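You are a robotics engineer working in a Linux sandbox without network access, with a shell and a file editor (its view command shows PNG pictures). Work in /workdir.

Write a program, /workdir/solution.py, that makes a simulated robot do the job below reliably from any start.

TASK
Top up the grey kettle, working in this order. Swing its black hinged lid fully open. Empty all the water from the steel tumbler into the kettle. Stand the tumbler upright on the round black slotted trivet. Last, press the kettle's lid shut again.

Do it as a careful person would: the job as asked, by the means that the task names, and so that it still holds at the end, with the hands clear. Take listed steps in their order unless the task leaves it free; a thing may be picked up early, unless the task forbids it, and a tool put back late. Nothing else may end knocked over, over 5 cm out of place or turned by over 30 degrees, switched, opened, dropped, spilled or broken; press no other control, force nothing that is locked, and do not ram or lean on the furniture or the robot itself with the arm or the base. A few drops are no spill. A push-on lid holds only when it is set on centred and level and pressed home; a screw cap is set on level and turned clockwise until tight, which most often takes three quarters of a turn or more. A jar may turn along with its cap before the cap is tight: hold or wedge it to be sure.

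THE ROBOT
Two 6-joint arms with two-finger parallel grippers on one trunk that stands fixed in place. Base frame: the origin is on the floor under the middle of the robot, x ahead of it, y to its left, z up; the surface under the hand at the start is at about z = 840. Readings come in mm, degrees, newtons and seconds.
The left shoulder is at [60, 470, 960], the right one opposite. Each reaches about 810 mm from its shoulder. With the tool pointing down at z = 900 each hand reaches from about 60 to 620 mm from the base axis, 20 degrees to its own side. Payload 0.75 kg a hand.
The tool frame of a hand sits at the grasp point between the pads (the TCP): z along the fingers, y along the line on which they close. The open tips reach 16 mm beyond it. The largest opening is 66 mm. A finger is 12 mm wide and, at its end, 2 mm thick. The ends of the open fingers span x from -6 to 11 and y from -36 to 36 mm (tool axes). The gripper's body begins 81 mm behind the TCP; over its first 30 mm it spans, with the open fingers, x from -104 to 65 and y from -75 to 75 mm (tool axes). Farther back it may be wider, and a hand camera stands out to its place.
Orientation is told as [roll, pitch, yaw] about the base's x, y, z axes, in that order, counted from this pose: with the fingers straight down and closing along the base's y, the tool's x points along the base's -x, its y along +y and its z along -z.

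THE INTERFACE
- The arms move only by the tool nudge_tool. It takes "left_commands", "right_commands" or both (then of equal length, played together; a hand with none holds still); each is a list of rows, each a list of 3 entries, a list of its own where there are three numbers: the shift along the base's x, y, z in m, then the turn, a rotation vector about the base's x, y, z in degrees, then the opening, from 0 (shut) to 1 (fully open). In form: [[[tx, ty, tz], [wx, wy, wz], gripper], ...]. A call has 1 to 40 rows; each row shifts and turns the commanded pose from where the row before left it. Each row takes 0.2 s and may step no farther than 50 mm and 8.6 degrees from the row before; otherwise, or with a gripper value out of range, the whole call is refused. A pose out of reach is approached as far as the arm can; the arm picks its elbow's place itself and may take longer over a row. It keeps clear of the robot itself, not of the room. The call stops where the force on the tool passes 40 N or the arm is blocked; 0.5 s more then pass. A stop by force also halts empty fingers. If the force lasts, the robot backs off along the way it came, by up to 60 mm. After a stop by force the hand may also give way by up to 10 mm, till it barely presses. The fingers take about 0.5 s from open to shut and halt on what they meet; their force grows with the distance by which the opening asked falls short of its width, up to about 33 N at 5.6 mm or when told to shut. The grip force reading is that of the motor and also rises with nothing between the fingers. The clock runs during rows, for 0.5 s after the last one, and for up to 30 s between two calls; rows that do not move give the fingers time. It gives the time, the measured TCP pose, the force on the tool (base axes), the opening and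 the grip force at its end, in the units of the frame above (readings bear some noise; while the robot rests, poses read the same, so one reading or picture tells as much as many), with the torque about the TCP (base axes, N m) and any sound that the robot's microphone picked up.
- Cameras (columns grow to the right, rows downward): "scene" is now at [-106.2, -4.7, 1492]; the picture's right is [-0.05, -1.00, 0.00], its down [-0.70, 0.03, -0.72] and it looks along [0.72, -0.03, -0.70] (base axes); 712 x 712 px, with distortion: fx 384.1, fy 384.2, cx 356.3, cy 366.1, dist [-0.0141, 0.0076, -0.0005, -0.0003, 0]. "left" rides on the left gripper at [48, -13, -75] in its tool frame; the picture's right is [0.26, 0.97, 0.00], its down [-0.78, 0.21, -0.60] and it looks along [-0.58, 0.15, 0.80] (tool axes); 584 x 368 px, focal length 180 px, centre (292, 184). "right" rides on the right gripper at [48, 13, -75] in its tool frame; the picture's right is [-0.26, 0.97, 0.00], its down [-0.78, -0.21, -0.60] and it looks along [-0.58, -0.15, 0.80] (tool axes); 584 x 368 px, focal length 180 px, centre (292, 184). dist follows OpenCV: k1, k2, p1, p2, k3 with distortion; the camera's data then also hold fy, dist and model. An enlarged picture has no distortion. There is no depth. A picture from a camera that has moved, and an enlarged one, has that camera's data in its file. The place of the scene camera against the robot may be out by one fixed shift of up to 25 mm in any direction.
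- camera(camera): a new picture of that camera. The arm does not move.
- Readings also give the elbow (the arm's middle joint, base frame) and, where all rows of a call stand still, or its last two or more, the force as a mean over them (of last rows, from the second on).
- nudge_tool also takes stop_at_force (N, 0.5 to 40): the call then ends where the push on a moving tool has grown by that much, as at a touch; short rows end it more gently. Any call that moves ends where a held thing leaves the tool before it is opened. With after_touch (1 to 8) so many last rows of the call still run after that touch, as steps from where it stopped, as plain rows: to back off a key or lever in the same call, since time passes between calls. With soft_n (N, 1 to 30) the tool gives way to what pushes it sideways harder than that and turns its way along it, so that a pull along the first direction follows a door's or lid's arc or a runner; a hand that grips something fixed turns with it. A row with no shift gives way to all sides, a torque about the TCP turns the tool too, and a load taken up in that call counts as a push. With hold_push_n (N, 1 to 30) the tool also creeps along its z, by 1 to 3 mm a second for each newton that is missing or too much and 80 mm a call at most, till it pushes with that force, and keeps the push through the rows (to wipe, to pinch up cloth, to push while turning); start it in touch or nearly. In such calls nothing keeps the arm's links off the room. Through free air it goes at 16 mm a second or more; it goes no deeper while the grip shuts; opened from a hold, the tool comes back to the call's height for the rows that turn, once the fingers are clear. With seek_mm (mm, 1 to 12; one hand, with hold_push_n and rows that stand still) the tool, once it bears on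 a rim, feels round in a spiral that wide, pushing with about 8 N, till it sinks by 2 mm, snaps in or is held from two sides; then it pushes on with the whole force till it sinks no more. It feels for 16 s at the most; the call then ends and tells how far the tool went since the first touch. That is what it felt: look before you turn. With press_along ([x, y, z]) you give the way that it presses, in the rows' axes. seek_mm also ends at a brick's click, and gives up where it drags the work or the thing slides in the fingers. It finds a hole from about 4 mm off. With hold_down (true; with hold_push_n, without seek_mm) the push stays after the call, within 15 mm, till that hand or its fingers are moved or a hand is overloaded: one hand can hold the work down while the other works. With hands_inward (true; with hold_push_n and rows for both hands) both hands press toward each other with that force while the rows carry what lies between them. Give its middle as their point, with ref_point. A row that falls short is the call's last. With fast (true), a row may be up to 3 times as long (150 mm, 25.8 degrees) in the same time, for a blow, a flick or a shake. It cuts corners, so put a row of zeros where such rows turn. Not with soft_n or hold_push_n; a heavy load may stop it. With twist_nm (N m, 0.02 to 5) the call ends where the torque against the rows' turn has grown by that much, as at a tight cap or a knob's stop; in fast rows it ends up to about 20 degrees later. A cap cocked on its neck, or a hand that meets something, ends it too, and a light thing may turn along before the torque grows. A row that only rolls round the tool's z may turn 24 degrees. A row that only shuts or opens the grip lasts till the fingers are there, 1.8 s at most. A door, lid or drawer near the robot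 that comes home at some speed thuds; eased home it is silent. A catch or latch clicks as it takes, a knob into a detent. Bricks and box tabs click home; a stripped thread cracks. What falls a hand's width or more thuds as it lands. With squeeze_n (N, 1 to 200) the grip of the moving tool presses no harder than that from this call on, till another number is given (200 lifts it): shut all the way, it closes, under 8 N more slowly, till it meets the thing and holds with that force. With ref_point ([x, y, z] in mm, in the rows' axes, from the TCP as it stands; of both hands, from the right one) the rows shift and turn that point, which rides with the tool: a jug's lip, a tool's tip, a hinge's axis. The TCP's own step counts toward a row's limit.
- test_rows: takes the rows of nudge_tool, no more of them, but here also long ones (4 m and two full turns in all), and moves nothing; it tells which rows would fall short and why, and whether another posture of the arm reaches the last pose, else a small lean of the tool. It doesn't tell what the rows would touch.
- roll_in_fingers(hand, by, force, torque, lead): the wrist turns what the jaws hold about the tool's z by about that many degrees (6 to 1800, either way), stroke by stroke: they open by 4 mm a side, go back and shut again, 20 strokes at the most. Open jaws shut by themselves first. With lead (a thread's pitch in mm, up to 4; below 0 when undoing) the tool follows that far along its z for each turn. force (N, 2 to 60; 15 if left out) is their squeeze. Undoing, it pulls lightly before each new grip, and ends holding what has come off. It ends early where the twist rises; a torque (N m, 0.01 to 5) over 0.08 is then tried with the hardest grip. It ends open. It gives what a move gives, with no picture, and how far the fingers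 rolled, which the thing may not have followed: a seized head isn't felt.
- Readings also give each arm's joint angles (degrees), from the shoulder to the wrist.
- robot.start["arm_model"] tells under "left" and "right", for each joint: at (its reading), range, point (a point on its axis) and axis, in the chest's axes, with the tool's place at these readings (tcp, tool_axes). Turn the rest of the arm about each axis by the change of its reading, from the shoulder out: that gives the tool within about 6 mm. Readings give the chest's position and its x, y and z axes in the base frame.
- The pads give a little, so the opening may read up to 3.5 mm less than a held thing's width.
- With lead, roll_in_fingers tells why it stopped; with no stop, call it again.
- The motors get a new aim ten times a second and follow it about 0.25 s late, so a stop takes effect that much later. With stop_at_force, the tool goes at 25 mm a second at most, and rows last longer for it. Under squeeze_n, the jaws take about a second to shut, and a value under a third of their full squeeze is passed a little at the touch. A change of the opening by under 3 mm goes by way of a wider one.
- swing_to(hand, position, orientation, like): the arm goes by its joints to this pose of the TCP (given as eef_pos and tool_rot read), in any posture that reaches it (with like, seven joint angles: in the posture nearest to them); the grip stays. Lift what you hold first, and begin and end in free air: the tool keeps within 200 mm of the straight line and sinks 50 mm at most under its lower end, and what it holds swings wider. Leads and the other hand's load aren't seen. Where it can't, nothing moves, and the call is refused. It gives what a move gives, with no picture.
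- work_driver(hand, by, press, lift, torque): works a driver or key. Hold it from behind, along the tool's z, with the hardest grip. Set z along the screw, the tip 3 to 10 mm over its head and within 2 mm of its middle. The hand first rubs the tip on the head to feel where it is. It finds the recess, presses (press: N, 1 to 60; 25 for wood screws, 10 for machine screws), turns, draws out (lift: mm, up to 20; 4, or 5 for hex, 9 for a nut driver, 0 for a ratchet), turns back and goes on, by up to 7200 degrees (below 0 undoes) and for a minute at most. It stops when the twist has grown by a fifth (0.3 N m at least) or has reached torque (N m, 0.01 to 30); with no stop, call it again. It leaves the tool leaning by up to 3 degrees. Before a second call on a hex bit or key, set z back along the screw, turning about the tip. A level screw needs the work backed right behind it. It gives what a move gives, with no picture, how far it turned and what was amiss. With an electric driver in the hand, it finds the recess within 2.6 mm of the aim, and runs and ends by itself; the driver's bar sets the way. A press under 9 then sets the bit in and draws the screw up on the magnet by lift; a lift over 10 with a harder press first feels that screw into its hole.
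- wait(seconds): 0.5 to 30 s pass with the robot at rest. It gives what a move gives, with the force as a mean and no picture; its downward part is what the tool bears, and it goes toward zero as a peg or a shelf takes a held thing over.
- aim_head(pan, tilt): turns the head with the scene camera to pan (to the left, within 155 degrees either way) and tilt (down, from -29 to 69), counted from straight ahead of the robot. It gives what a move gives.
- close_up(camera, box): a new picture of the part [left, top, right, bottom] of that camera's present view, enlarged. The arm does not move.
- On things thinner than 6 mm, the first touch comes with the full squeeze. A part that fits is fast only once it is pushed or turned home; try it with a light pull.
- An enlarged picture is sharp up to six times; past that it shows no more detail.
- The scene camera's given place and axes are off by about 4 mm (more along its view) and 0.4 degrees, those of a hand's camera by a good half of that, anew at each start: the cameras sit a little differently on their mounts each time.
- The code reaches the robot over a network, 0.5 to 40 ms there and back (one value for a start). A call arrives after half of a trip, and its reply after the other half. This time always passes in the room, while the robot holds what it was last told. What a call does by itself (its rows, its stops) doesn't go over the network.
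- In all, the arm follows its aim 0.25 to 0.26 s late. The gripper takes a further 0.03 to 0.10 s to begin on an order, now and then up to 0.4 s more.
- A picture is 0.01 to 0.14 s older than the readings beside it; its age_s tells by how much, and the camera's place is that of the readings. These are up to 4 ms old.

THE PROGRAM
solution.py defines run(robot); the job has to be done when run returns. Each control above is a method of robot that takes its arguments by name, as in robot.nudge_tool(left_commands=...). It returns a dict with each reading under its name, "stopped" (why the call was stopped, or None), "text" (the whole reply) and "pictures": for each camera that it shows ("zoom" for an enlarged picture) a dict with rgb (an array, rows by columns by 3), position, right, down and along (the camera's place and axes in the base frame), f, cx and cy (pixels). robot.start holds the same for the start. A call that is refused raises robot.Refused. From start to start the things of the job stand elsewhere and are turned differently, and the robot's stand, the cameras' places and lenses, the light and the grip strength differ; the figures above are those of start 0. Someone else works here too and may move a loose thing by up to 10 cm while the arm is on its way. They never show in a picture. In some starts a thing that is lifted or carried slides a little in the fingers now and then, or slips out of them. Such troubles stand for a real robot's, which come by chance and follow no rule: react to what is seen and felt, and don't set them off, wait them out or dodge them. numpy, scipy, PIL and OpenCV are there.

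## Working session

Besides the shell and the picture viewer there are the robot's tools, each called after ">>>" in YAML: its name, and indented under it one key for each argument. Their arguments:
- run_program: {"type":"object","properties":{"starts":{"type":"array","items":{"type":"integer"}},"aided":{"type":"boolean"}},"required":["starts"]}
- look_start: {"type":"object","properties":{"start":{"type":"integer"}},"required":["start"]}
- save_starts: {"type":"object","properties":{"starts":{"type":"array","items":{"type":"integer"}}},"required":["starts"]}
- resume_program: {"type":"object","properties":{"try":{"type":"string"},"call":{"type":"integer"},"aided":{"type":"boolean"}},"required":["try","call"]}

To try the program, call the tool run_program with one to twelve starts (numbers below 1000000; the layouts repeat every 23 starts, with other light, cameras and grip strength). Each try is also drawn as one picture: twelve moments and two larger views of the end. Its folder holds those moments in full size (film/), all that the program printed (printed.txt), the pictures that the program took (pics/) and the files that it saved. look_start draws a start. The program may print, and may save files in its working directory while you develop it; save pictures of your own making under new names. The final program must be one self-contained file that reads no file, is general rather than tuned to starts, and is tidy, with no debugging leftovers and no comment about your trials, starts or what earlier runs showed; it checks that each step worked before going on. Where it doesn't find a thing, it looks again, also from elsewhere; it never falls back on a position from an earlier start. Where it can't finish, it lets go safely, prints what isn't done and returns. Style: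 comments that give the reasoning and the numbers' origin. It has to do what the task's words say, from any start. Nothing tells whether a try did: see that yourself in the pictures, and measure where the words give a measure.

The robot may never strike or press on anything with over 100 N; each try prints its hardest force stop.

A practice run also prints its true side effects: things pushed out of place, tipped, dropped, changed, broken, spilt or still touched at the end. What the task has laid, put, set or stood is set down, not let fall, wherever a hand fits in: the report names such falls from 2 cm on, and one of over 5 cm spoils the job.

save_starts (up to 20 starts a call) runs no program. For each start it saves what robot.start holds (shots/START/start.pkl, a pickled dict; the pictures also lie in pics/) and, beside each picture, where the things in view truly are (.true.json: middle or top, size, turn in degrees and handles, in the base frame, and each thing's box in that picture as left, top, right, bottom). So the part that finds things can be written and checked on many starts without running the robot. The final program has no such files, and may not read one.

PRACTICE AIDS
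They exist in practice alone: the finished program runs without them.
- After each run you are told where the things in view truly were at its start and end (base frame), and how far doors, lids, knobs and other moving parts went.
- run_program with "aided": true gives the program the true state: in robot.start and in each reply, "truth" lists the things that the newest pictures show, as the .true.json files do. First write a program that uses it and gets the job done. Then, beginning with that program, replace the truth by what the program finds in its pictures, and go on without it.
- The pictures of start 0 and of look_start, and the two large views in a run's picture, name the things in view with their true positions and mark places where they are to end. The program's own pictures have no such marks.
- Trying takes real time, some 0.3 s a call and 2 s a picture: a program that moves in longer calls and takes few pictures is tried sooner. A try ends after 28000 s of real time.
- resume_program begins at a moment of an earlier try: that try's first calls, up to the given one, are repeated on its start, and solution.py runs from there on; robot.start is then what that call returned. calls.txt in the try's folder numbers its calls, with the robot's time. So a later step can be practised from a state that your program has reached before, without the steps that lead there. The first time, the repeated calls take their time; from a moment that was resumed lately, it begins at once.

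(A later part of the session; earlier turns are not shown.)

```bash
cd /workdir; cat src/00_head.py src/50_plans.py
```

```text
"""Tops up the kettle: opens its lid, empties the tumbler into it, stands the tumbler on the
trivet and presses the lid shut.

The hands truly lie some degrees from where they are read, while the open fingers pass the
tumbler by only 4 mm. So both arms and all three cameras are first calibrated against the
speckles of the counter. The things are then found by matching their outlines to the edges in
enlarged pictures, and every motion is chosen from many candidates, by how well the arm can
follow it and how much room it leaves. A thing is looked at again just before it is touched,
and each step's result is looked at before the next one begins. After a setback all things are
found anew and the step is planned again.
"""



# ------------------------------------------------------------------ plans
# A plan is chosen from many candidate paths at once. Their poses are arrays whose first axis
# runs along the path and whose second runs over the candidates.

def strain(q):
    """How ill a joint path suits the arm; infinite where it cannot be followed.

    A stretched arm is the least exact, a folded one comes near its own base, and a roll that
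    races ahead of the other joints tells of a path close by the wrist's singular posture.
    """
    step = abs(np.diff(q, axis=0)).max((0, -1), initial=0)
    cost = ((np.maximum(65 - q[..., 2].min(0), 0) / 15) ** 2
            + (np.maximum(q[..., 2].max(0) - 145, 0) / 10) ** 2
            + (np.maximum(step - 8, 0) / 6) ** 2)
    return np.where(in_range(q).all(0) & (step < 22), cost, np.inf)


def best(cost, spare):
    """The index and total cost of the best candidate that has room, or (None, inf).

    spare(indices) gives how many mm those candidates have beyond what they need. That is the
    slow part, so it is asked in order of cost until no better candidate can follow.
    """
    order = np.argsort(cost)[:np.isfinite(cost).sum()]
    winner, lowest = None, np.inf
    for first in range(0, len(order), 20):
        some = order[first:first + 20]
        if cost[some[0]] >= lowest:
            break
        room = spare(some)
        total = np.where(room > 0, cost[some] + (np.maximum(12 - room, 0) / 6) ** 2, np.inf)
        if total.min() < lowest:
            winner, lowest = some[total.argmin()], total.min()
    return winner, lowest


def gap(arm, q, body, things, floor=COUNTER):
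    """The least distance along each joint path from the forearm, and from the body (points
    in tool axes), to the things and to the floor."""
    elbow, wrist, tcp, tool = arm.links(q)
    hand = placed(body, tcp, tool)
    forearm = np.stack([wrist + share * (elbow - wrist) for share in (0, 0.15, 0.3, 0.5, 0.7)], -2)
    least = hand[..., 2].min((0, -1)) - floor
    for thing in things:
        least = np.minimum(least, thing.distance(hand).min((0, -1)))
        least = np.minimum(least, thing.distance(forearm).min((0, -1)) - 40)
    return least


def free_path(arm, goal, body, things):
    """Postures that lead from where the arm is to the goal with room for the body, or None.

    The way is straight in the joints if that is clear. Else, near one end or both, the arm is
    drawn up and back, and swung aside at the waist.
    """
    options = np.split(np.array(choices(*[[0, 0.3], [0, 0.3, 0.6, 1], [0, -12, 12]] * 2)), 2)
    vias = []
    for here, there, (share, rise, aside) in zip((arm.q, goal), (goal, arm.q), options):
        via = here + share[:, None] * (there - here)
        via[:, 0] += aside
        via[:, 1:3] += rise[:, None] * ([-28, 85] - via[:, 1:3])
        vias.append(via)
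    q = finer([arm.q + 0 * vias[0], *vias, goal + 0 * vias[0]], 10)
    length = norm(np.diff(arm.links(q)[2], axis=0)).sum(0) + abs(np.diff(q, axis=0)).max(-1).sum(0)
    # The moving arm strays by up to 15 mm. Next to its ends the way may have less room.
    ends = [min(22, gap(arm, end[None, None], body, things)[0] - 5) for end in (arm.q, goal)]
    parts = (slice(0, 5), ends[0]), (slice(5, -5), 22), (slice(-5, None), ends[1])
    index, _ = best(length / 100 + options[0][0] + options[1][0], lambda some: np.min(
        [gap(arm, q[part, some], body, things) - needed for part, needed in parts], 0))
    return None if index is None else q[10::10, index]


class KnobPinch:
    """A pinch on the lid's knob that rides with the lid between shut and open.

    In the lid's axes the fingers close level, along the heading `turn`, and the tool leans
    by `lean` about that line. A rigid pinch leaves the light kettle at rest, so the lean
    changes on the way, by `swivel`, only where the arm could not follow otherwise.
    """

    POINT = np.array([3.0, 0, 6])           # the middle of the pads, in tool axes
    WIDTH = 46.0                            # opening that leaves 11 mm on each side of the knob
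    BACK = 60.0                             # how far off the hand waits

    def __init__(self, arm, turn, lean, swivel, cost=0.0):
        self.arm, self.turn, self.lean, self.swivel, self.cost = arm, turn, lean, swivel, cost

    def pose(self, kettle, lid, back=0.0):
        lean = self.lean + self.swivel * lid / kettle.OPEN
        tool = kettle.lid_axes(lid) @ rot_z(self.turn) @ rot_y(180 + lean)
        return kettle.on_lid(kettle.KNOB, lid) - apply(tool, self.POINT + vec(0, 0, back)), tool

    def lid_at(self, kettle, tcp):
        """The lid's angle at which the pinch is nearest to this TCP."""
        lids = np.arange(0, kettle.OPEN + 0.1, 0.5)
        return lids[norm(self.pose(kettle, lids)[0] - tcp).argmin()]

    @classmethod
    def plan(cls, arm, kettle, closing):
        lids = np.r_[0, 0, np.linspace(0, kettle.OPEN + 2, 16), [kettle.OPEN] * 2]
        backs = np.r_[cls.BACK, cls.BACK / 2, np.zeros(16), cls.BACK / 2, cls.BACK]
        lids, backs = [column[::-1 if closing else 1, None] for column in (lids, backs)]
        turn, lean, end = choices(np.arange(0, 360, 10), *[np.arange(-80, 81, 10)] * 2)
        tcps, tools = cls(arm, turn, lean, end - lean).pose(kettle, lids, backs)
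        # A swivel about any line but the hinge's twists the kettle as well.
        twist = abs(end - lean) / 25 * (1 + abs(sin(turn))) + (lean / 72) ** 6 + (end / 72) ** 6
        body = hand_points(cls.WIDTH)

        def spare(some):
            points = placed(body, tcps[:, some], tools[:, some])
            to_lid = [kettle.to_lid(at, lid, knob=False) for at, lid in zip(points, lids[:, 0])]
            # The fingers are meant to come near the lid; the rest keeps farther off.
            room = np.minimum(to_lid, kettle.to_body(points)) - np.where(body[:, 2] > -60, -6, 5)
            return np.where(np.min(to_lid, (0, 2)) > 0, room.min((0, 2)), 0)

        i, cost = best(strain(arm.joint_path(tcps, tools)) + twist, spare)
        return None if i is None else cls(arm, turn[i], lean[i], end[i] - lean[i], cost)


class FingerLift:
    """Works the lid with the lower of the open fingers, where the hinge is on the far side
    and the knob swings out of reach.

    The finger dips into the spout, gets its pad under the lid's front edge and lifts. To shut
    the lid, the upper finger draws its top edge forward, and it comes down on the lower one.
    """

    # Waypoints: the lid's angle, the lower fingertip's x on the lid and its height over the
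    # lid's underside, the tool's pitch and the opening. The pad is steep in the spout, which
    # is only 34 mm long.
    OPENS = dict(
        near=[[0, 50, 70, 62, 66], [0, 47, 22, 62, 66], [0, 47, -6, 62, 66]],
        swing=[[0, 47, -6, 62, 66], [0, 37, -6, 62, 66], [5, 35, -6, 52, 66],
               [10, 32, -4, 42, 66], [20, 24, 0, 30, 66], [30, 20, 2, 25, 66],
               [45, 20, 2, 22, 66], [60, 20, 2, 18, 66], [78, 20, 2, 15, 66]],
        off=[[82, 20, 2, 15, 66], [82, 20, -50, 15, 66]])
    SHUTS = dict(
        near=[[82, 80, -30, 50, 42], [82, 40, -10, 50, 42], [82, 10, -8, 50, 42]],
        swing=[[82, 10, -8, 50, 42], [76, 3, -8, 50, 42], [68, 3, -8, 50, 42],
               [60, 10, -4, 45, 42], [45, 18, 0, 35, 42], [35, 20, 2, 28, 66],
               [20, 26, 0, 32, 66], [12, 33, -3, 42, 66], [6, 37, -4, 52, 66]],
        off=[[6, 37, -4, 52, 66], [3, 50, 2, 58, 66], [0, 56, 70, 62, 66]])

    def __init__(self, arm, side, turn, swerve, cost=0.0):
        self.arm, self.side, self.turn, self.swerve, self.cost = arm, side, turn, swerve, cost

    def pose(self, kettle, table):
        """The tool heads for the hinge, but for `turn` at first and `swerve` more when open."""
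        lid, x, z, pitch, opening = np.moveaxis(table, -1, 0)
        heading = kettle.heading + 180 + self.turn + self.swerve * lid / kettle.OPEN
        tool = rot_z(heading) @ rot_y(90 + pitch) @ rot_z(90 * self.side)
        tip = vec(3, -self.side * opening / 2, 16)
        return kettle.on_lid(vec(x, 0, kettle.LID_UNDER + z), lid) - apply(tool, tip), tool

    @classmethod
    def plan(cls, arm, kettle, closing):
        table = finer(np.vstack(list((cls.SHUTS if closing else cls.OPENS).values())), 2)[:, None]
        side, turn, swerve = choices([-1, 1], [-20, -10, 0, 10, 20], np.arange(-30, 31, 10))
        q = arm.joint_path(*cls(arm, side, turn, swerve).pose(kettle, table))
        # Its margins are smaller than those of a pinch on the knob, so it counts as dearer.
        cost = strain(q) + 3.5 + (turn / 15) ** 2 + ((turn + swerve) / 35) ** 2
        i = cost.argmin()
        return cls(arm, side[i], turn[i], swerve[i], cost[i]) if cost[i] < np.inf else None


class Press:
    """The shut fingertips on top of the lid's knob."""

    TOP = Kettle.KNOB + 7 * UP
    WAIT = 45.0                             # how high over it the hand waits

    def __init__(self, arm, pitch, slant, cost=0.0):
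        self.arm, self.pitch, self.slant, self.cost = arm, pitch, slant, cost

    def pose(self, kettle, up):
        tool = self.arm.axes(kettle.place, self.pitch + 0.0 * up, self.slant)
        # What touches is the lowest corner of the tips.
        return kettle.world(self.TOP) + vec(0, 0, up) - apply(tool, [8, 0, 16]), tool

    @classmethod
    def plan(cls, arm, kettle):
        pitch, slant = choices(np.arange(25, 86, 10), [-30, -15, 0, 15, 30])
        q = arm.joint_path(*cls(arm, pitch, slant).pose(kettle, np.array([[cls.WAIT], [20], [-8]])))
        cost = strain(q) + ((85 - pitch) / 50) ** 2 + (slant / 30) ** 2
        i, cost = best(cost, lambda some: gap(arm, q[:, some], np.vstack(HAND_PARTS), [kettle]) - 8)
        return None if i is None else cls(arm, pitch[i], slant[i], cost)


class Hold:
    """How the tumbler sits in the fingers: its foot and its axes, in the tool's axes.

    It tapers from 76 to 55 mm and the hand opens 66 mm, so it is taken from the side and low
    down. The tool is pitched so that the hand camera under it clears the counter.
    """

    def __init__(self, depth=7.0, height=36.0, pitch=28.0, aside=0.0):
        """The TCP is so far past the tumbler's axis, above its foot and to its side."""
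        self.numbers = np.array([depth, height, pitch, aside])
        self.axes = inv(rot_y(90 + pitch))
        self.foot = apply(self.axes, -vec(depth, aside, height))

    def for_standing(self):
        """After a slide the hand camera may hang lower than the tumbler's foot. The hand must
        then pitch more, and set the tumbler down leaning by a few degrees."""
        hold = self
        while ((np.vstack(HAND_PARTS) - hold.foot) @ hold.axes)[:, 2].min() < 6:
            hold = Hold(*hold.numbers + [0, 0, 1, 0])
        return hold

    def pose(self, foot, axes):
        """The hand's pose that gives the tumbler this one."""
        tool = axes @ self.axes.T
        return foot - apply(tool, self.foot), tool

    def tumbler(self, tcp, tool):
        return Tumbler(*(tcp + apply(tool, self.foot)).T, tool @ self.axes)

    def body(self):
        return np.vstack([hand_points(60), placed(Tumbler.points(), self.foot, self.axes)])


def bearing(arm, point):
    return atan2(point[..., 1] - arm.base[1], point[..., 0] - arm.base[0])


class Stand:
    """The hand's way to and from a tumbler that stands at a place, along a heading."""

    # Waypoints: how far back along the heading and how far up. At the first, all of the hand
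    # is higher than the tumbler, wherever that may have been moved.
    SIDEWAYS = np.array([[85.0, 110], [70, 0], [35, 0], [0, 0]])
    LIFT = 55.0

    def __init__(self, arm, place, heading, cost=0.0):
        self.arm, self.place, self.heading, self.cost = arm, place, heading, cost

    def pose(self, hold, back, up):
        axes = rot_z(self.heading + 0.0 * (back + up))
        return hold.pose(self.place + apply(axes, vec(-back, 0, up)), axes)

    def away(self, hold):
        """The poses from above the place down to it and away from the tumbler."""
        return self.pose(hold, *np.vstack([[0, self.LIFT], self.SIDEWAYS[::-1]]).T)

    def lifted(self, hold):
        """The joint readings after picking up."""
        back, up = finer(np.vstack([self.SIDEWAYS, [0, self.LIFT]]), 3).T
        return self.arm.joint_path(*self.pose(hold, back, up))[-1]

    @classmethod
    def plans(cls, arm, place, hold, things):
        """The ways that have room among the things, best first."""
        back, up = finer(np.vstack([cls.SIDEWAYS, [0, cls.LIFT]]), 3).T[..., None]
        slant = np.r_[0.0, np.outer(np.arange(12, 90, 12), [-1, 1]).ravel()]
        heading = bearing(arm, place) + slant
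        q = arm.joint_path(*cls(arm, place, heading).pose(hold, back, up))
        room = gap(arm, q, hand_points(OPENING), things, floor=-np.inf) - 6
        cost = strain(q) + (slant / 45) ** 2 + (np.maximum(25 - room, 0) / 12) ** 2
        cost[room < 0] = np.inf
        return [cls(arm, place, heading[i], cost[i]) for i in np.argsort(cost) if cost[i] < np.inf]


@functools.cache
def headroom(margin=19, cell=4, half=65):
    """For each cell round an open kettle, the height from which on a point keeps the margin
    from it. The margin covers 5 mm of calibration error and 10 mm of sag."""
    kettle, cells = Kettle(0, 0, 0, Kettle.OPEN), cell * np.arange(-half, half + 1)
    heights = np.full((len(cells),) * 2, float(margin))
    for z in range(margin, 340, 3):
        heights[kettle.distance(vec(cells[:, None], cells, COUNTER + z)) < margin] = z + 3

    def lookup(points):
        index = np.clip(points[..., :2] / cell + half + 0.5, 0, 2 * half).astype(int)
        return heights[index[..., 0], index[..., 1]]

    return lookup


class Pour:
    """Tips the tumbler over the kettle, as low as the rim and the open lid allow.

    The hand heads along `heading` at first and the tumbler tips toward `way`; both turn by
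    `drift` as it tips. From the first drop on, the stream's middle stays at the point `aim`.
    The half-full tumbler starts to pour at 55 degrees and is empty before 100.
    """

    TILTS = np.array([0.0, 12, 24, 35, 45, 54, 63, 72, 81, 90, 99, 108])
    FLOWING = 45.0
    # The middle of what the open lid leaves free, and places up to 18 mm from the axis.
    AIMS = np.array([[6.0, 0, 0], [20, 0, 0], [13, 14, 0], [13, -14, 0], [0, 18, 0], [0, -18, 0]])

    def __init__(self, arm, heading, way, drift, aim, heights=None, cost=0.0):
        self.arm, self.heading, self.way, self.drift = arm, heading, way, drift
        self.aim, self.heights, self.cost = aim, heights, cost

    def tumbler(self, kettle, tilt, height):
        """The tumbler's foot and axes at this tilt, with its lip so high above the rim."""
        way = rot_z(self.way + self.drift * tilt / self.TILTS[-1])
        # The stream is thrown 22 mm in a fall of 80 mm, and the last drops fall straight.
        short = apply(way, vec(1.2 * np.sqrt(height), 0, 0))
        # Before the water flows the tumbler keeps nearer to the arm, which saves reach.
        back = vec(45 * np.maximum(1 - tilt / self.FLOWING, 0), 0, 0)
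        lip = (kettle.world(self.aim + vec(0, 0, kettle.RIM + height)) - short
               - apply(rot_z(bearing(self.arm, kettle.place)), back))
        tipped = way @ rot_y(tilt)
        return (lip - apply(tipped, [Tumbler.RIM_RADIUS, 0, Tumbler.HEIGHT]),
                tipped @ rot_z(self.heading - self.way))

    def poses(self, kettle, hold, tilts):
        return hold.pose(*self.tumbler(kettle, tilts, np.interp(tilts, self.TILTS, self.heights)))

    def suits(self, kettle, tilt):
        """Whether the arm can still go on from this tilt, with the tumbler as it sits now."""
        arm = self.arm
        poses = self.poses(kettle, arm.hold, self.TILTS[self.TILTS >= tilt])
        q = np.vstack([arm.q, arm.joint_path(*poses, near=arm.q)])[:, None]
        # Close by the straight wrist a slide of 1 mm makes the rolls race, which only takes time.
        return (in_range(q, 3).all() and abs(np.diff(q, axis=0)).max() < 60
                and gap(arm, q[1:], arm.hold.body(), [kettle])[0] > 0)

    @classmethod
    def plans(cls, arm, kettle, hold):
        """The best few ways to pour with this arm, best first."""
        slant, aside, side, drift, aim = choices(np.arange(-60, 61, 10), np.arange(45, 121, 15),
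                                                 [-1, 1], [-25, 0, 25], range(len(cls.AIMS)))
        heading = bearing(arm, kettle.place) + slant
        every = cls(arm, heading, heading + side * aside, drift, cls.AIMS[aim.astype(int)])
        # Only those are worked out that the arm can follow at a usual height.
        tilts, body = cls.TILTS[:, None], hold.body()
        usual = np.interp(tilts, [0, 54, 108], [120, 50, 35])
        kept = np.min([strain(arm.joint_path(*hold.pose(*every.tumbler(kettle, tilts, height))))
                       for height in (usual, usual + 100)], 0) < np.inf
        slant, aside, drift, aim = slant[kept], aside[kept], drift[kept], aim[kept]
        every = cls(arm, every.heading[kept], every.way[kept], drift, every.aim[kept])
        heights = np.empty((len(tilts), kept.sum()))
        for row, tilt in zip(heights, tilts):
            tcps, tools = hold.pose(*every.tumbler(kettle, tilt, 60.0))
            points = placed(body, (tcps - kettle.place) @ kettle.axes, kettle.axes.T @ tools)
            row[:] = np.maximum(60 + (headroom()(points) - points[..., 2]).max(-1), 25)
        # The height changes by 1.6 mm a degree at most, which is about that of tipping in place.
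        heights = (heights - 1.6 * abs(tilts - tilts.T)[..., None]).max(1)
        q = arm.joint_path(*hold.pose(*every.tumbler(kettle, tilts, heights)))
        fall = heights[5:10].mean(0)
        # Tipped sideways the tumbler lies on one finger; tipped forward it may swivel.
        cost = (strain(q) + (fall / 70) ** 2 + (slant / 60) ** 2 + cos(aside) ** 2
                + (drift / 40) ** 2 + 0.8 * (aim > 0))
        plans = []
        while len(plans) < 3:
            i, total = best(cost, lambda some: gap(arm, q[:, some], body, [kettle]) - 5)
            if i is None:
                break
            plans.append(cls(arm, every.heading[i], every.way[i], drift[i], every.aim[i],
                             heights[:, i], total))
            cost[(abs(slant - slant[i]) < 15) & (abs(wrap(every.way - every.way[i])) < 60)] = np.inf
        return plans


def level_path(arm, q, hold, onward, things):
    """A joint path from q that carries the tumbler upright to the first of the hand's poses
    `onward`, in a posture from which the rest of them can be followed. Gives it and its cost.

    The tumbler swings about the arm's waist, higher than the dishes on the counter. The
    hand's slant against the arm changes early or late, so as to get round or squarely
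    through the wrist's straight posture.
    """
    def polar(tcp, tool):
        tumbler = hold.tumbler(tcp, tool)
        foot, axes, turn = tumbler.place, tumbler.axes, bearing(arm, tumbler.place)
        return np.array([turn, norm((foot - arm.base)[:2]), foot[2],
                         wrap(atan2(axes[1, 0], axes[0, 0]) - turn)])

    start, end = polar(*arm.links(q)[2:]), polar(onward[0][0], onward[1][0])
    high, far = max(start[2], end[2], COUNTER + 130), max(start[1], end[1])
    slants = [start[3], 0, end[3]]
    z, radius, first, last, early, late = choices(
        [COUNTER + 130, high, high + 60], [min(start[1], end[1]), far, min(far, 480)],
        slants, slants, [0, 1], [0, 1])
    way = [start, [*start[:3], np.where(early, first, start[3])], [start[0], radius, z, first],
           [end[0], radius, z, last], [*end[:3], np.where(late, last, end[3])], end]
    way = [np.stack(np.broadcast_arrays(*point, z)[:4], -1) for point in way]
    turn, radius, z, slant = np.moveaxis(finer(way, 14), -1, 0)
    feet = vec(arm.base[0] + radius * cos(turn), arm.base[1] + radius * sin(turn), z)
    # A tumbler that has swivelled in the fingers is righted at once or along the way.
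    lean = rotvec(rot_z(-start[0] - start[3]) @ arm.links(q)[3] @ hold.axes)
    share = np.maximum(1 - np.arange(len(z))[:, None] / np.where(early, 14, len(z) - 1), 0)
    leans = rot(np.outer(share, lean)).reshape(share.shape + (3, 3))
    paths = arm.joint_path(*hold.pose(feet, rot_z(turn + slant) @ leans), near=q)
    rest = arm.joint_path(*[np.repeat(part[:, None], paths.shape[1], 1) for part in onward],
                          near=paths[-1])
    length = norm(np.diff(feet, axis=0)).sum(0) + 3 * abs(np.diff(slant, axis=0)).sum(0)
    cost = strain(paths) + length / 400 + np.where(strain(rest) < np.inf, 0, np.inf)
    body = hold.body()
    # Next to its ends the way cannot have more room than they have.
    needed = min(25, *[gap(arm, paths[i][None, :1], body, things)[0] - 6 for i in (0, -1)])
    index, cost = best(cost, lambda some: 2 * (gap(arm, paths[::2, some], body, things) - needed))
    return (None if index is None else paths[:, index]), cost
```

```bash
cd /workdir; cat src/80_job.py
```

```text
# ------------------------------------------------------------------ the job

def cheapest(plans, what):
    plans = [plan for plan in plans if plan]
    if not plans:
        raise Setback("neither arm can " + what)
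    return min(plans, key=lambda plan: plan.cost)


class Job:
    # The left arm's postures for the calibration. They turn every joint far both ways, and
    # show the hand camera much of the counter from above the things on it.
    POSTURES = np.array([[-27.0, -8, 82, 0, 106, 0], [-57, -4, 79, 0, 71, 60],
                         [-57, -4, 79, 0, 71, -60], [-35, -44, 141, 0, 49, 0],
                         [-26, -36, 124, -137, -48, -115], [7, -6, 106, -97, 66, -104],
                         [7, 29, 52, -70, 113, -12], [8, 9, 76, 7, 55, 148],
                         [-44, 18, 51, 72, 103, 140], [-62, 12, 59, 138, -58, 86],
                         [2, -5, 100, 105, -83, 128]])
    # Its posture for a look with the hand camera: the counter's middle shows beside the fingers.
    LOOKOUT = np.array([-57.0, -6, 80, 0, 73, 0])

    def __init__(self, robot):
        self.robot = robot
        self.arms = [Arm(robot, side) for side in SIDES]
        self.calibration = Calibration(self.arms)
        self.eyes = Eyes(robot, self.arms, self.calibration)
        self.kettle = self.tumbler = self.trivet = None
        self.full = True

    @property
    def holder(self):
        return next((arm for arm in self.arms if arm.hold), None)

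    # -- looking

    def things(self):
        """What stands on the counter, as last seen."""
        return [thing for thing in (self.kettle, self.trivet, None if self.holder else self.tumbler)
                if thing]

    def spot(self, names, owner=None):
        """Look for these things with one camera. Gives the names of those that it misses."""
        def tumbler(x, y):
            return Tumbler(x, y, self.trivet.level(x, y) if self.trivet else COUNTER)

        missing = []
        for name in names:
            # The kettle's rim looks like the trivet and its handle like the tumbler, and the
            # tumbler's sides run across the trivet's slats.
            standing = None if self.holder else self.tumbler
            make, others = dict(kettle=(Kettle, []), tumbler=(tumbler, [self.kettle]),
                                trivet=(Trivet, [self.kettle, standing]))[name]
            hidden = self.eyes.held() + [other for other in others if other]
            thing = self.eyes.find(make, hidden, getattr(self, name), owner)
            if thing:
                setattr(self, name, thing)
            else:
                missing.append(name)
        return missing

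    def look(self):
        """Find all the things anew, with the hands out of the way. What the scene camera
        misses is looked for from above, with the hand cameras."""
        self.park()
        missing = self.spot(["kettle", "trivet"] + ([] if self.holder else ["tumbler"]))
        for arm in self.arms:
            if missing and not arm.hold:
                self.travel(arm, arm.like_left(self.LOOKOUT))
                missing = self.spot(missing, arm)
                self.park()
        if missing:
            raise Setback("not found: " + ", ".join(missing))

    def confirm(self, name, arm=None):
        """See that a thing is still where it was planned for; someone may have moved it."""
        before = getattr(self, name)
        now = self.eyes.follow(before, arm)
        if now is None:
            self.spot([name])               # so that the arm gets round it on its way back
            if name == "kettle":
                self.kettle.lid = before.lid
            raise Setback(f"the {name} is not where it was")
        setattr(self, name, now)

    # -- moving

    def travel(self, arm, goal):
        """Go to these joint readings, round the things, with no water in the hand."""
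        body = arm.hold.body() if arm.hold else hand_points(OPENING)
        path = free_path(arm, goal, body, self.things())
        if path is None:
            raise Setback(f"the {arm.side} arm has no free way")
        arm.swing(path)

    def park(self):
        for arm in self.arms:
            if arm.hold:
                # Ahead of its own shoulder, and so high that the wrist is bent by 20 degrees.
                self.carry(arm.hold.pose(arm.shoulder + [[410, 0, 130]], np.eye(3)[None]))
            elif abs(arm.q - arm.home).max() > 3:
                try:
                    self.travel(arm, arm.home)
                except Setback:
                    self.let_go(arm)        # its fingers may still be round the tumbler
                    raise

    def calibrate(self):
        if not self.calibration.sightings:
            # The scene camera may be 25 mm off in height, and outlines then 4 % off in size.
            for rise in (0, -16, 16, 0):
                self.calibration.errors[2] = rise
                if not self.spot(["kettle"]):
                    self.eyes.gauge(self.kettle)
                    break
            self.look()
            hulls = [thing.hull() for thing in self.things()]
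            self.calibration.make_map(self.eyes.counter(), hulls)
        # Seven postures settle an arm's errors. If too few serve, they are tried turned aside.
        for turn, arm in itertools.product((0, -10, 10), self.arms):
            for posture in self.POSTURES if self.calibration.count(arm) < 7 else []:
                goal = arm.like_left(posture + [turn, 0, 0, 0, 0, 0])
                path = free_path(arm, goal, hand_points(OPENING), self.things())
                if path is not None:
                    arm.swing(path)
                    arm.take(self.robot.wait(seconds=1))    # the joints creep on for a moment
                    self.calibration.sight(arm)
            self.park()
        self.calibration.solve()
        if min(self.calibration.count(arm) for arm in self.arms) < 5:
            raise Trouble("the hand cameras do not find the counter's pattern")
        self.look()

    # -- the lid

    def swing_lid(self, closing):
        if self.holder:
            self.set_aside(self.holder)
        plans = [way.plan(arm, self.kettle, closing) for arm in self.arms
                 for way in (KnobPinch, FingerLift)]
        plan = cheapest(plans, "work the lid")
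        (self.swing_by_knob if isinstance(plan, KnobPinch) else self.swing_by_edge)(plan, closing)
        self.look()

    def swing_by_knob(self, pinch, closing):
        arm, lid = pinch.arm, self.kettle.lid
        arm.set_grip(pinch.WIDTH)
        self.travel(arm, arm.joints(*pinch.pose(self.kettle, lid, pinch.BACK)))
        self.confirm("kettle", arm)
        kettle = self.kettle
        try:
            for backs, pace in (([40, 20, 15], (15, 4)), ([7, 0], (6, 4))):
                arm.move(pinch.pose(kettle, np.full(len(backs), lid), np.array(backs)), pace)
                arm.settle(*pinch.pose(kettle, lid, backs[-1]))
            # A light pinch lets the knob turn a little in it, and tugs less at the kettle.
            arm.set_grip(0, squeeze_n=6)
            if not 17 < arm.opening < 29:
                raise Setback("the fingers missed the knob")
            # The arc starts from where the hand has truly got to.
            (tcp, tool), (meant_tcp, meant_tool) = arm.pose(), pinch.pose(kettle, lid)
            shift, turn = meant_tool.T @ (tcp - meant_tcp), meant_tool.T @ tool
            # The last degrees are taken without learning, since the lid may be at its stop.
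            stages = ([np.linspace(lid, 4, 14), [0.0]] if closing
                      else [np.linspace(lid, 78, 14), [81.0], [83.0]])
            for stage, lids in enumerate(stages):
                tcps, tools = pinch.pose(kettle, np.array(lids))
                try:
                    arm.move((tcps + apply(tools, shift), tools @ turn), (5, 3), stage > 0)
                except Setback:
                    if stage:               # at the stop the knob may well slip from the pinch
                        break
                    raise
                finally:
                    lid = pinch.lid_at(kettle, arm.pose()[0] - arm.pose()[1] @ turn.T @ shift)
        finally:
            arm.set_grip(pinch.WIDTH)
            kettle.lid = lid
            arm.move(pinch.pose(kettle, np.full(3, lid), np.array([20, 40, pinch.BACK])), (10, 4))

    def swing_by_edge(self, lift, closing):
        arm, tables = lift.arm, lift.SHUTS if closing else lift.OPENS
        near, swing, off = [np.array(table, float) for table in tables.values()]
        arm.set_grip(near[0, 4])
        self.travel(arm, arm.joints(*lift.pose(self.kettle, near[0])))
        self.confirm("kettle", arm)
        kettle = self.kettle
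        for rows, pace in ((near[:2], (15, 4)), (near[1:], (5, 3))):
            arm.move(lift.pose(kettle, finer(rows, 3)), pace)
            arm.settle(*lift.pose(kettle, rows[-1]))
        if not closing:
            swing = np.vstack([swing, swing[-1] + [4, 0, 0, 0, 0], swing[-1] + [7, 0, 0, 0, 0]])
        for rows in zip(swing, swing[1:]):
            arm.grip = rows[1][4] / OPENING
            arm.move(lift.pose(kettle, finer(rows, 2)[1:]), (4, 3), touching=True)
        kettle.lid = off[-1, 0]
        arm.move(lift.pose(kettle, finer(off, 3)[1:]), (6, 3), touching=True)

    def open_lid(self):
        # The lid's angle is seen to a degree, but only to three where the lid faces the camera.
        for short in (1.5, 3, 4):
            if self.kettle.lid > self.kettle.OPEN - short:
                return
            self.swing_lid(closing=False)
        raise Setback("the lid is not fully open")

    def shut_lid(self):
        if self.kettle.lid > 10:
            self.swing_lid(closing=True)
        if self.kettle.lid > 10:
            raise Setback("the lid is still open")
        press = cheapest([Press.plan(arm, self.kettle) for arm in self.arms], "press the lid")
        arm = press.arm
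        arm.set_grip(0)
        self.travel(arm, arm.joints(*press.pose(self.kettle, press.WAIT)))
        self.confirm("kettle")
        try:
            pressed = self.lower(arm, lambda up: press.pose(self.kettle, up))
        finally:
            arm.move(press.pose(self.kettle, np.array([press.WAIT])), (10, 4), touching=True)
        self.look()
        if not pressed or self.kettle.lid > 3:
            raise Setback("the lid is not pressed home")

    def lower(self, arm, pose):
        """Go down through pose(up) till something bears the hand. Gives whether it does.

        The force reading is mostly friction, so a touch shows better in the hand's staying
        behind its aim. The arm is soft: 6 mm behind is a push of about 5 N. The depth allows
        for that and for a slide of 20 mm in the fingers.
        """
        arm.move(pose(np.array([14.0])), (10, 4))
        arm.settle(*pose(14.0))
        for up in np.arange(6.0, -31, -4):
            arm.move(pose(np.array([up])), (5, 4), touching=True)
            if arm.pose()[0][2] - pose(up)[0][2] > 6:
                return True
        return False

    # -- the tumbler

    def stands(self, arm, place, hold):
        under = self.trivet.level(*place[:2]) > COUNTER
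        return Stand.plans(arm, place, hold, [self.kettle] + ([] if under else [self.trivet]))[:4]

    def on_trivet(self):
        return self.trivet.place + Trivet.HEIGHT * UP

    def check_hold(self, arm):
        """See that the tumbler is in the hand, and how it sits there."""
        if not arm.grips_tumbler():
            self.let_go(arm)
            raise Setback("the tumbler is not in the hand")
        arm.hold = self.eyes.in_hand(arm)

    def pick_up(self, stand):
        arm, hold = stand.arm, Hold()
        arm.set_grip(OPENING)
        self.travel(arm, arm.joints(*stand.pose(hold, *stand.SIDEWAYS[0])))
        self.confirm("tumbler")
        stand.place = self.tumbler.place
        arm.move(stand.pose(hold, np.array([78, 70]), np.array([45, 4])), (15, 4))
        arm.settle(*stand.pose(hold, 70, 0))
        self.confirm("tumbler", arm)
        stand.place = self.tumbler.place
        try:
            # The open fingers pass the tumbler by 4 mm on each side, so the aim is made good
            # just before their tips reach it.
            arm.move(stand.pose(hold, np.array([60, 50, 42]), 0), (8, 4))
            arm.settle(*stand.pose(hold, 42, 0))
            arm.move(stand.pose(hold, np.array([30, 15, 0]), 0), (5, 4))
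            arm.set_grip(0, squeeze_n=30)
            if not arm.grips_tumbler():
                raise Setback("the fingers missed the tumbler")
        except Setback:
            self.let_go(arm)
            raise
        arm.hold, arm.load = hold, 0.2 if self.full else 0.08
        arm.move(stand.pose(hold, 0, np.array([15, 35, stand.LIFT])), (6, 4))
        self.check_hold(arm)

    def let_go(self, arm):
        """Open the hand, and if it is as low as the tumbler, draw it back level and then up."""
        arm.relax()
        arm.set_grip(OPENING)
        arm.hold, arm.load = None, 0.0
        tcp, tool = arm.pose()
        if tcp[2] < COUNTER + Trivet.HEIGHT + Tumbler.HEIGHT + 20:
            back, up = finer(Stand.SIDEWAYS[::-1], 2)[1:].T
            way = apply(rot_z(atan2(tool[1, 2], tool[0, 2])), vec(-back, 0, up + back / 20))
            arm.move((tcp + way, [tool] * len(way)), (8, 4))

    def carry(self, onward):
        """Bring the tumbler to the first of these poses of the hand."""
        arm = self.holder
        path, _ = level_path(arm, arm.q, arm.hold, onward, self.things())
        if path is not None:
            arm.follow(path, (20, 4))
        elif self.full:
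            raise Setback("there is no level way for the tumbler")
        else:
            self.travel(arm, arm.joints(onward[0][0], onward[1][0]))
        self.check_hold(arm)

    def put_down(self, stand):
        arm = stand.arm
        self.carry(stand.away(arm.hold))
        if stand.place[2] > COUNTER:
            self.confirm("trivet")
            stand.place = self.on_trivet()
        hold = arm.hold.for_standing()
        if not self.lower(arm, lambda up: stand.pose(hold, 0, up)):
            arm.move(stand.pose(hold, 0, np.array([stand.LIFT])), (10, 4))
            raise Setback("nothing bears the tumbler")
        self.tumbler = Tumbler(*stand.place)
        self.let_go(arm)
        self.look()

    def route(self, uses, onward):
        """The cheapest of the uses that the tumbler can be brought to, with the way to pick it
        up for that (None if it is in the hand). onward(use, hold) gives a use's poses."""
        hold = self.holder.hold if self.holder else Hold()
        pairs = [(use.cost, None, use) for use in uses if use.arm.hold]
        for arm in [] if self.holder else self.arms:
            pairs += [(stand.cost + use.cost, stand, use)
                      for stand in self.stands(arm, self.tumbler.place, hold)
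                      for use in uses if use.arm is arm]
        winner, lowest = None, np.inf
        for cost, stand, use in sorted(pairs, key=lambda pair: pair[0]):
            if cost + 1 >= lowest:
                break
            q = stand.lifted(hold) if stand else use.arm.q
            if self.full:
                things = [self.kettle, self.trivet]
                cost += level_path(use.arm, q, hold, onward(use, hold), things)[1]
            if cost < lowest:
                winner, lowest = (stand, use), cost
        return winner

    def set_aside(self, giver, taker=None):
        """Stand the tumbler on bare counter, where the taker or else the giver can take it."""
        # The places lie between the arms, a finger's width clear of the kettle and the trivet.
        places = self.calibration.level_places(45)
        places = places[(places[:, 0] < 450) & (abs(places[:, 1]) < 220)]
        places = places[(self.kettle.to_body(places) > 70) & (self.trivet.distance(places) > 55)]
        uses = []
        for place in places:
            takes = self.stands(taker or giver, place, Hold())
            for stand in self.stands(giver, place, giver.hold or Hold())[:2] if takes else []:
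                stand.cost += takes[0].cost
                uses.append(stand)
        route = self.route(sorted(uses, key=lambda use: use.cost)[:8], Stand.away)
        if not route:
            raise Setback("there is no place to stand the tumbler meanwhile")
        if route[0]:
            self.pick_up(route[0])
        self.put_down(route[1])

    def fetch(self, plans, onward):
        """Get the tumbler into a hand that can do one of plans(arm, hold). Gives that plan.

        Where it is in the wrong hand, or sits badly in the right one, it is stood down and
        taken anew.
        """
        for _ in range(2):
            uses = [use for arm in self.arms for use in plans(arm, Hold())]
            route = None if self.holder else self.route(uses, onward)
            if route:
                self.pick_up(route[0])
            if self.holder:
                route = self.route(plans(self.holder, self.holder.hold), onward)
            if route:
                return route[1]
            taker = cheapest(uses, "bring the tumbler there").arm
            self.set_aside(self.holder or self.arms[taker is self.arms[0]], taker)
        raise Setback("the tumbler could not be fetched")

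    def empty_tumbler(self):
        def plans(arm, hold):
            pours = Pour.plans(arm, self.kettle, hold)
            # An arm that cannot reach the trivet afterwards has to pass the tumbler on.
            puts = [stand.cost for stand in self.stands(arm, self.on_trivet(), hold)]
            for pour in pours:
                pour.cost += min(puts + [4])
            return pours

        def onward(pour, hold):
            return pour.poses(self.kettle, hold, pour.TILTS)

        if self.kettle.lid < 70:
            self.open_lid()
        pour = self.fetch(plans, onward)
        self.confirm("kettle")
        self.carry(onward(pour, pour.arm.hold))
        self.tip_out(pour)

    def tip_out(self, pour):
        arm, trail = pour.arm, [pour.arm.q]

        def check(tilt):
            self.confirm("kettle")
            if not pour.suits(self.kettle, tilt):
                raise Setback("the tumbler has slid in the fingers")

        def tip(start, end, pace):
            poses = pour.poses(self.kettle, arm.hold, np.linspace(start, end, 12))
            trail.extend(arm.joint_path(*poses, near=arm.q))
            arm.move(poses, pace)

        try:
            check(0)
            tip(0, pour.FLOWING, (12, 4))
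            self.check_hold(arm)
            check(pour.FLOWING)
            tip(pour.FLOWING, pour.FLOWING, (6, 2))     # to where these last looks put it
            arm.settle(*pour.poses(self.kettle, arm.hold, pour.FLOWING), within=2)
            # Tipped by 8 degrees a second, it gives a thin stream that does not splash.
            tip(pour.FLOWING, 75, (6, 1.6))
            arm.load = 0.12
            tip(75, pour.TILTS[-1], (8, 2))
            arm.load = 0.08
            arm.take(self.robot.wait(seconds=2))
            self.check_hold(arm)
            # Its wall flares outward, so no water can stay once its axis is past level.
            if acos(arm.hold.tumbler(*arm.pose()).axes[2, 2]) < 98:
                raise Setback("the tumbler has not tipped far enough")
            self.full = False
        finally:
            # The joints can always go back the way they came, however the tumbler has slid.
            arm.follow(trail[norm(np.array(trail) - arm.q).argmin()::-1], (14, 4))

    def stand_tumbler(self):
        def plans(arm, hold):
            return self.stands(arm, self.on_trivet(), hold)

        def is_there():
            # Within 35 mm of the middle, all of its foot is well inside the trivet's ring.
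            return not self.holder and norm(self.tumbler.place - self.on_trivet()) < 35

        if not is_there():
            self.put_down(self.fetch(plans, Stand.away))
        if not is_there():
            raise Setback("the tumbler does not stand on the trivet")

    # -- the whole

    def do(self, step):
        """Do a step, and after a setback look again and try anew. Every third try begins with
        empty hands, since it may be the hold on the tumbler that is in the way."""
        for attempt in range(8):
            try:
                if attempt and self.holder:
                    self.holder.set_grip(0)
                    self.check_hold(self.holder)
                    if attempt % 3 == 0:
                        self.set_aside(self.holder)
                if attempt:
                    self.look()
                return step()
            except Setback as setback:
                print("Setback:", setback)
        raise Trouble("too many setbacks")

    def withdraw(self):
        """Stand the tumbler down if it is in a hand, and take the hands away."""
        try:
            if self.holder:
                self.set_aside(self.holder)
            self.park()
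        except (Trouble, self.robot.Refused) as trouble:
            print("The hands are not clear:", trouble)


def run(robot):
    job = Job(robot)
    steps = [(job.calibrate, "finding the things"), (job.open_lid, "opening the lid"),
             (job.empty_tumbler, "emptying the tumbler into the kettle"),
             (job.stand_tumbler, "standing the tumbler on the trivet"),
             (job.shut_lid, "pressing the lid shut")]
    for index, (step, _) in enumerate(steps):
        try:
            job.do(step)
        except (Trouble, robot.Refused) as trouble:
            print(f"Stopped: {trouble}. Not done:", ", ".join(name for _, name in steps[index:]))
            job.withdraw()
            return
    print("Done.")
```

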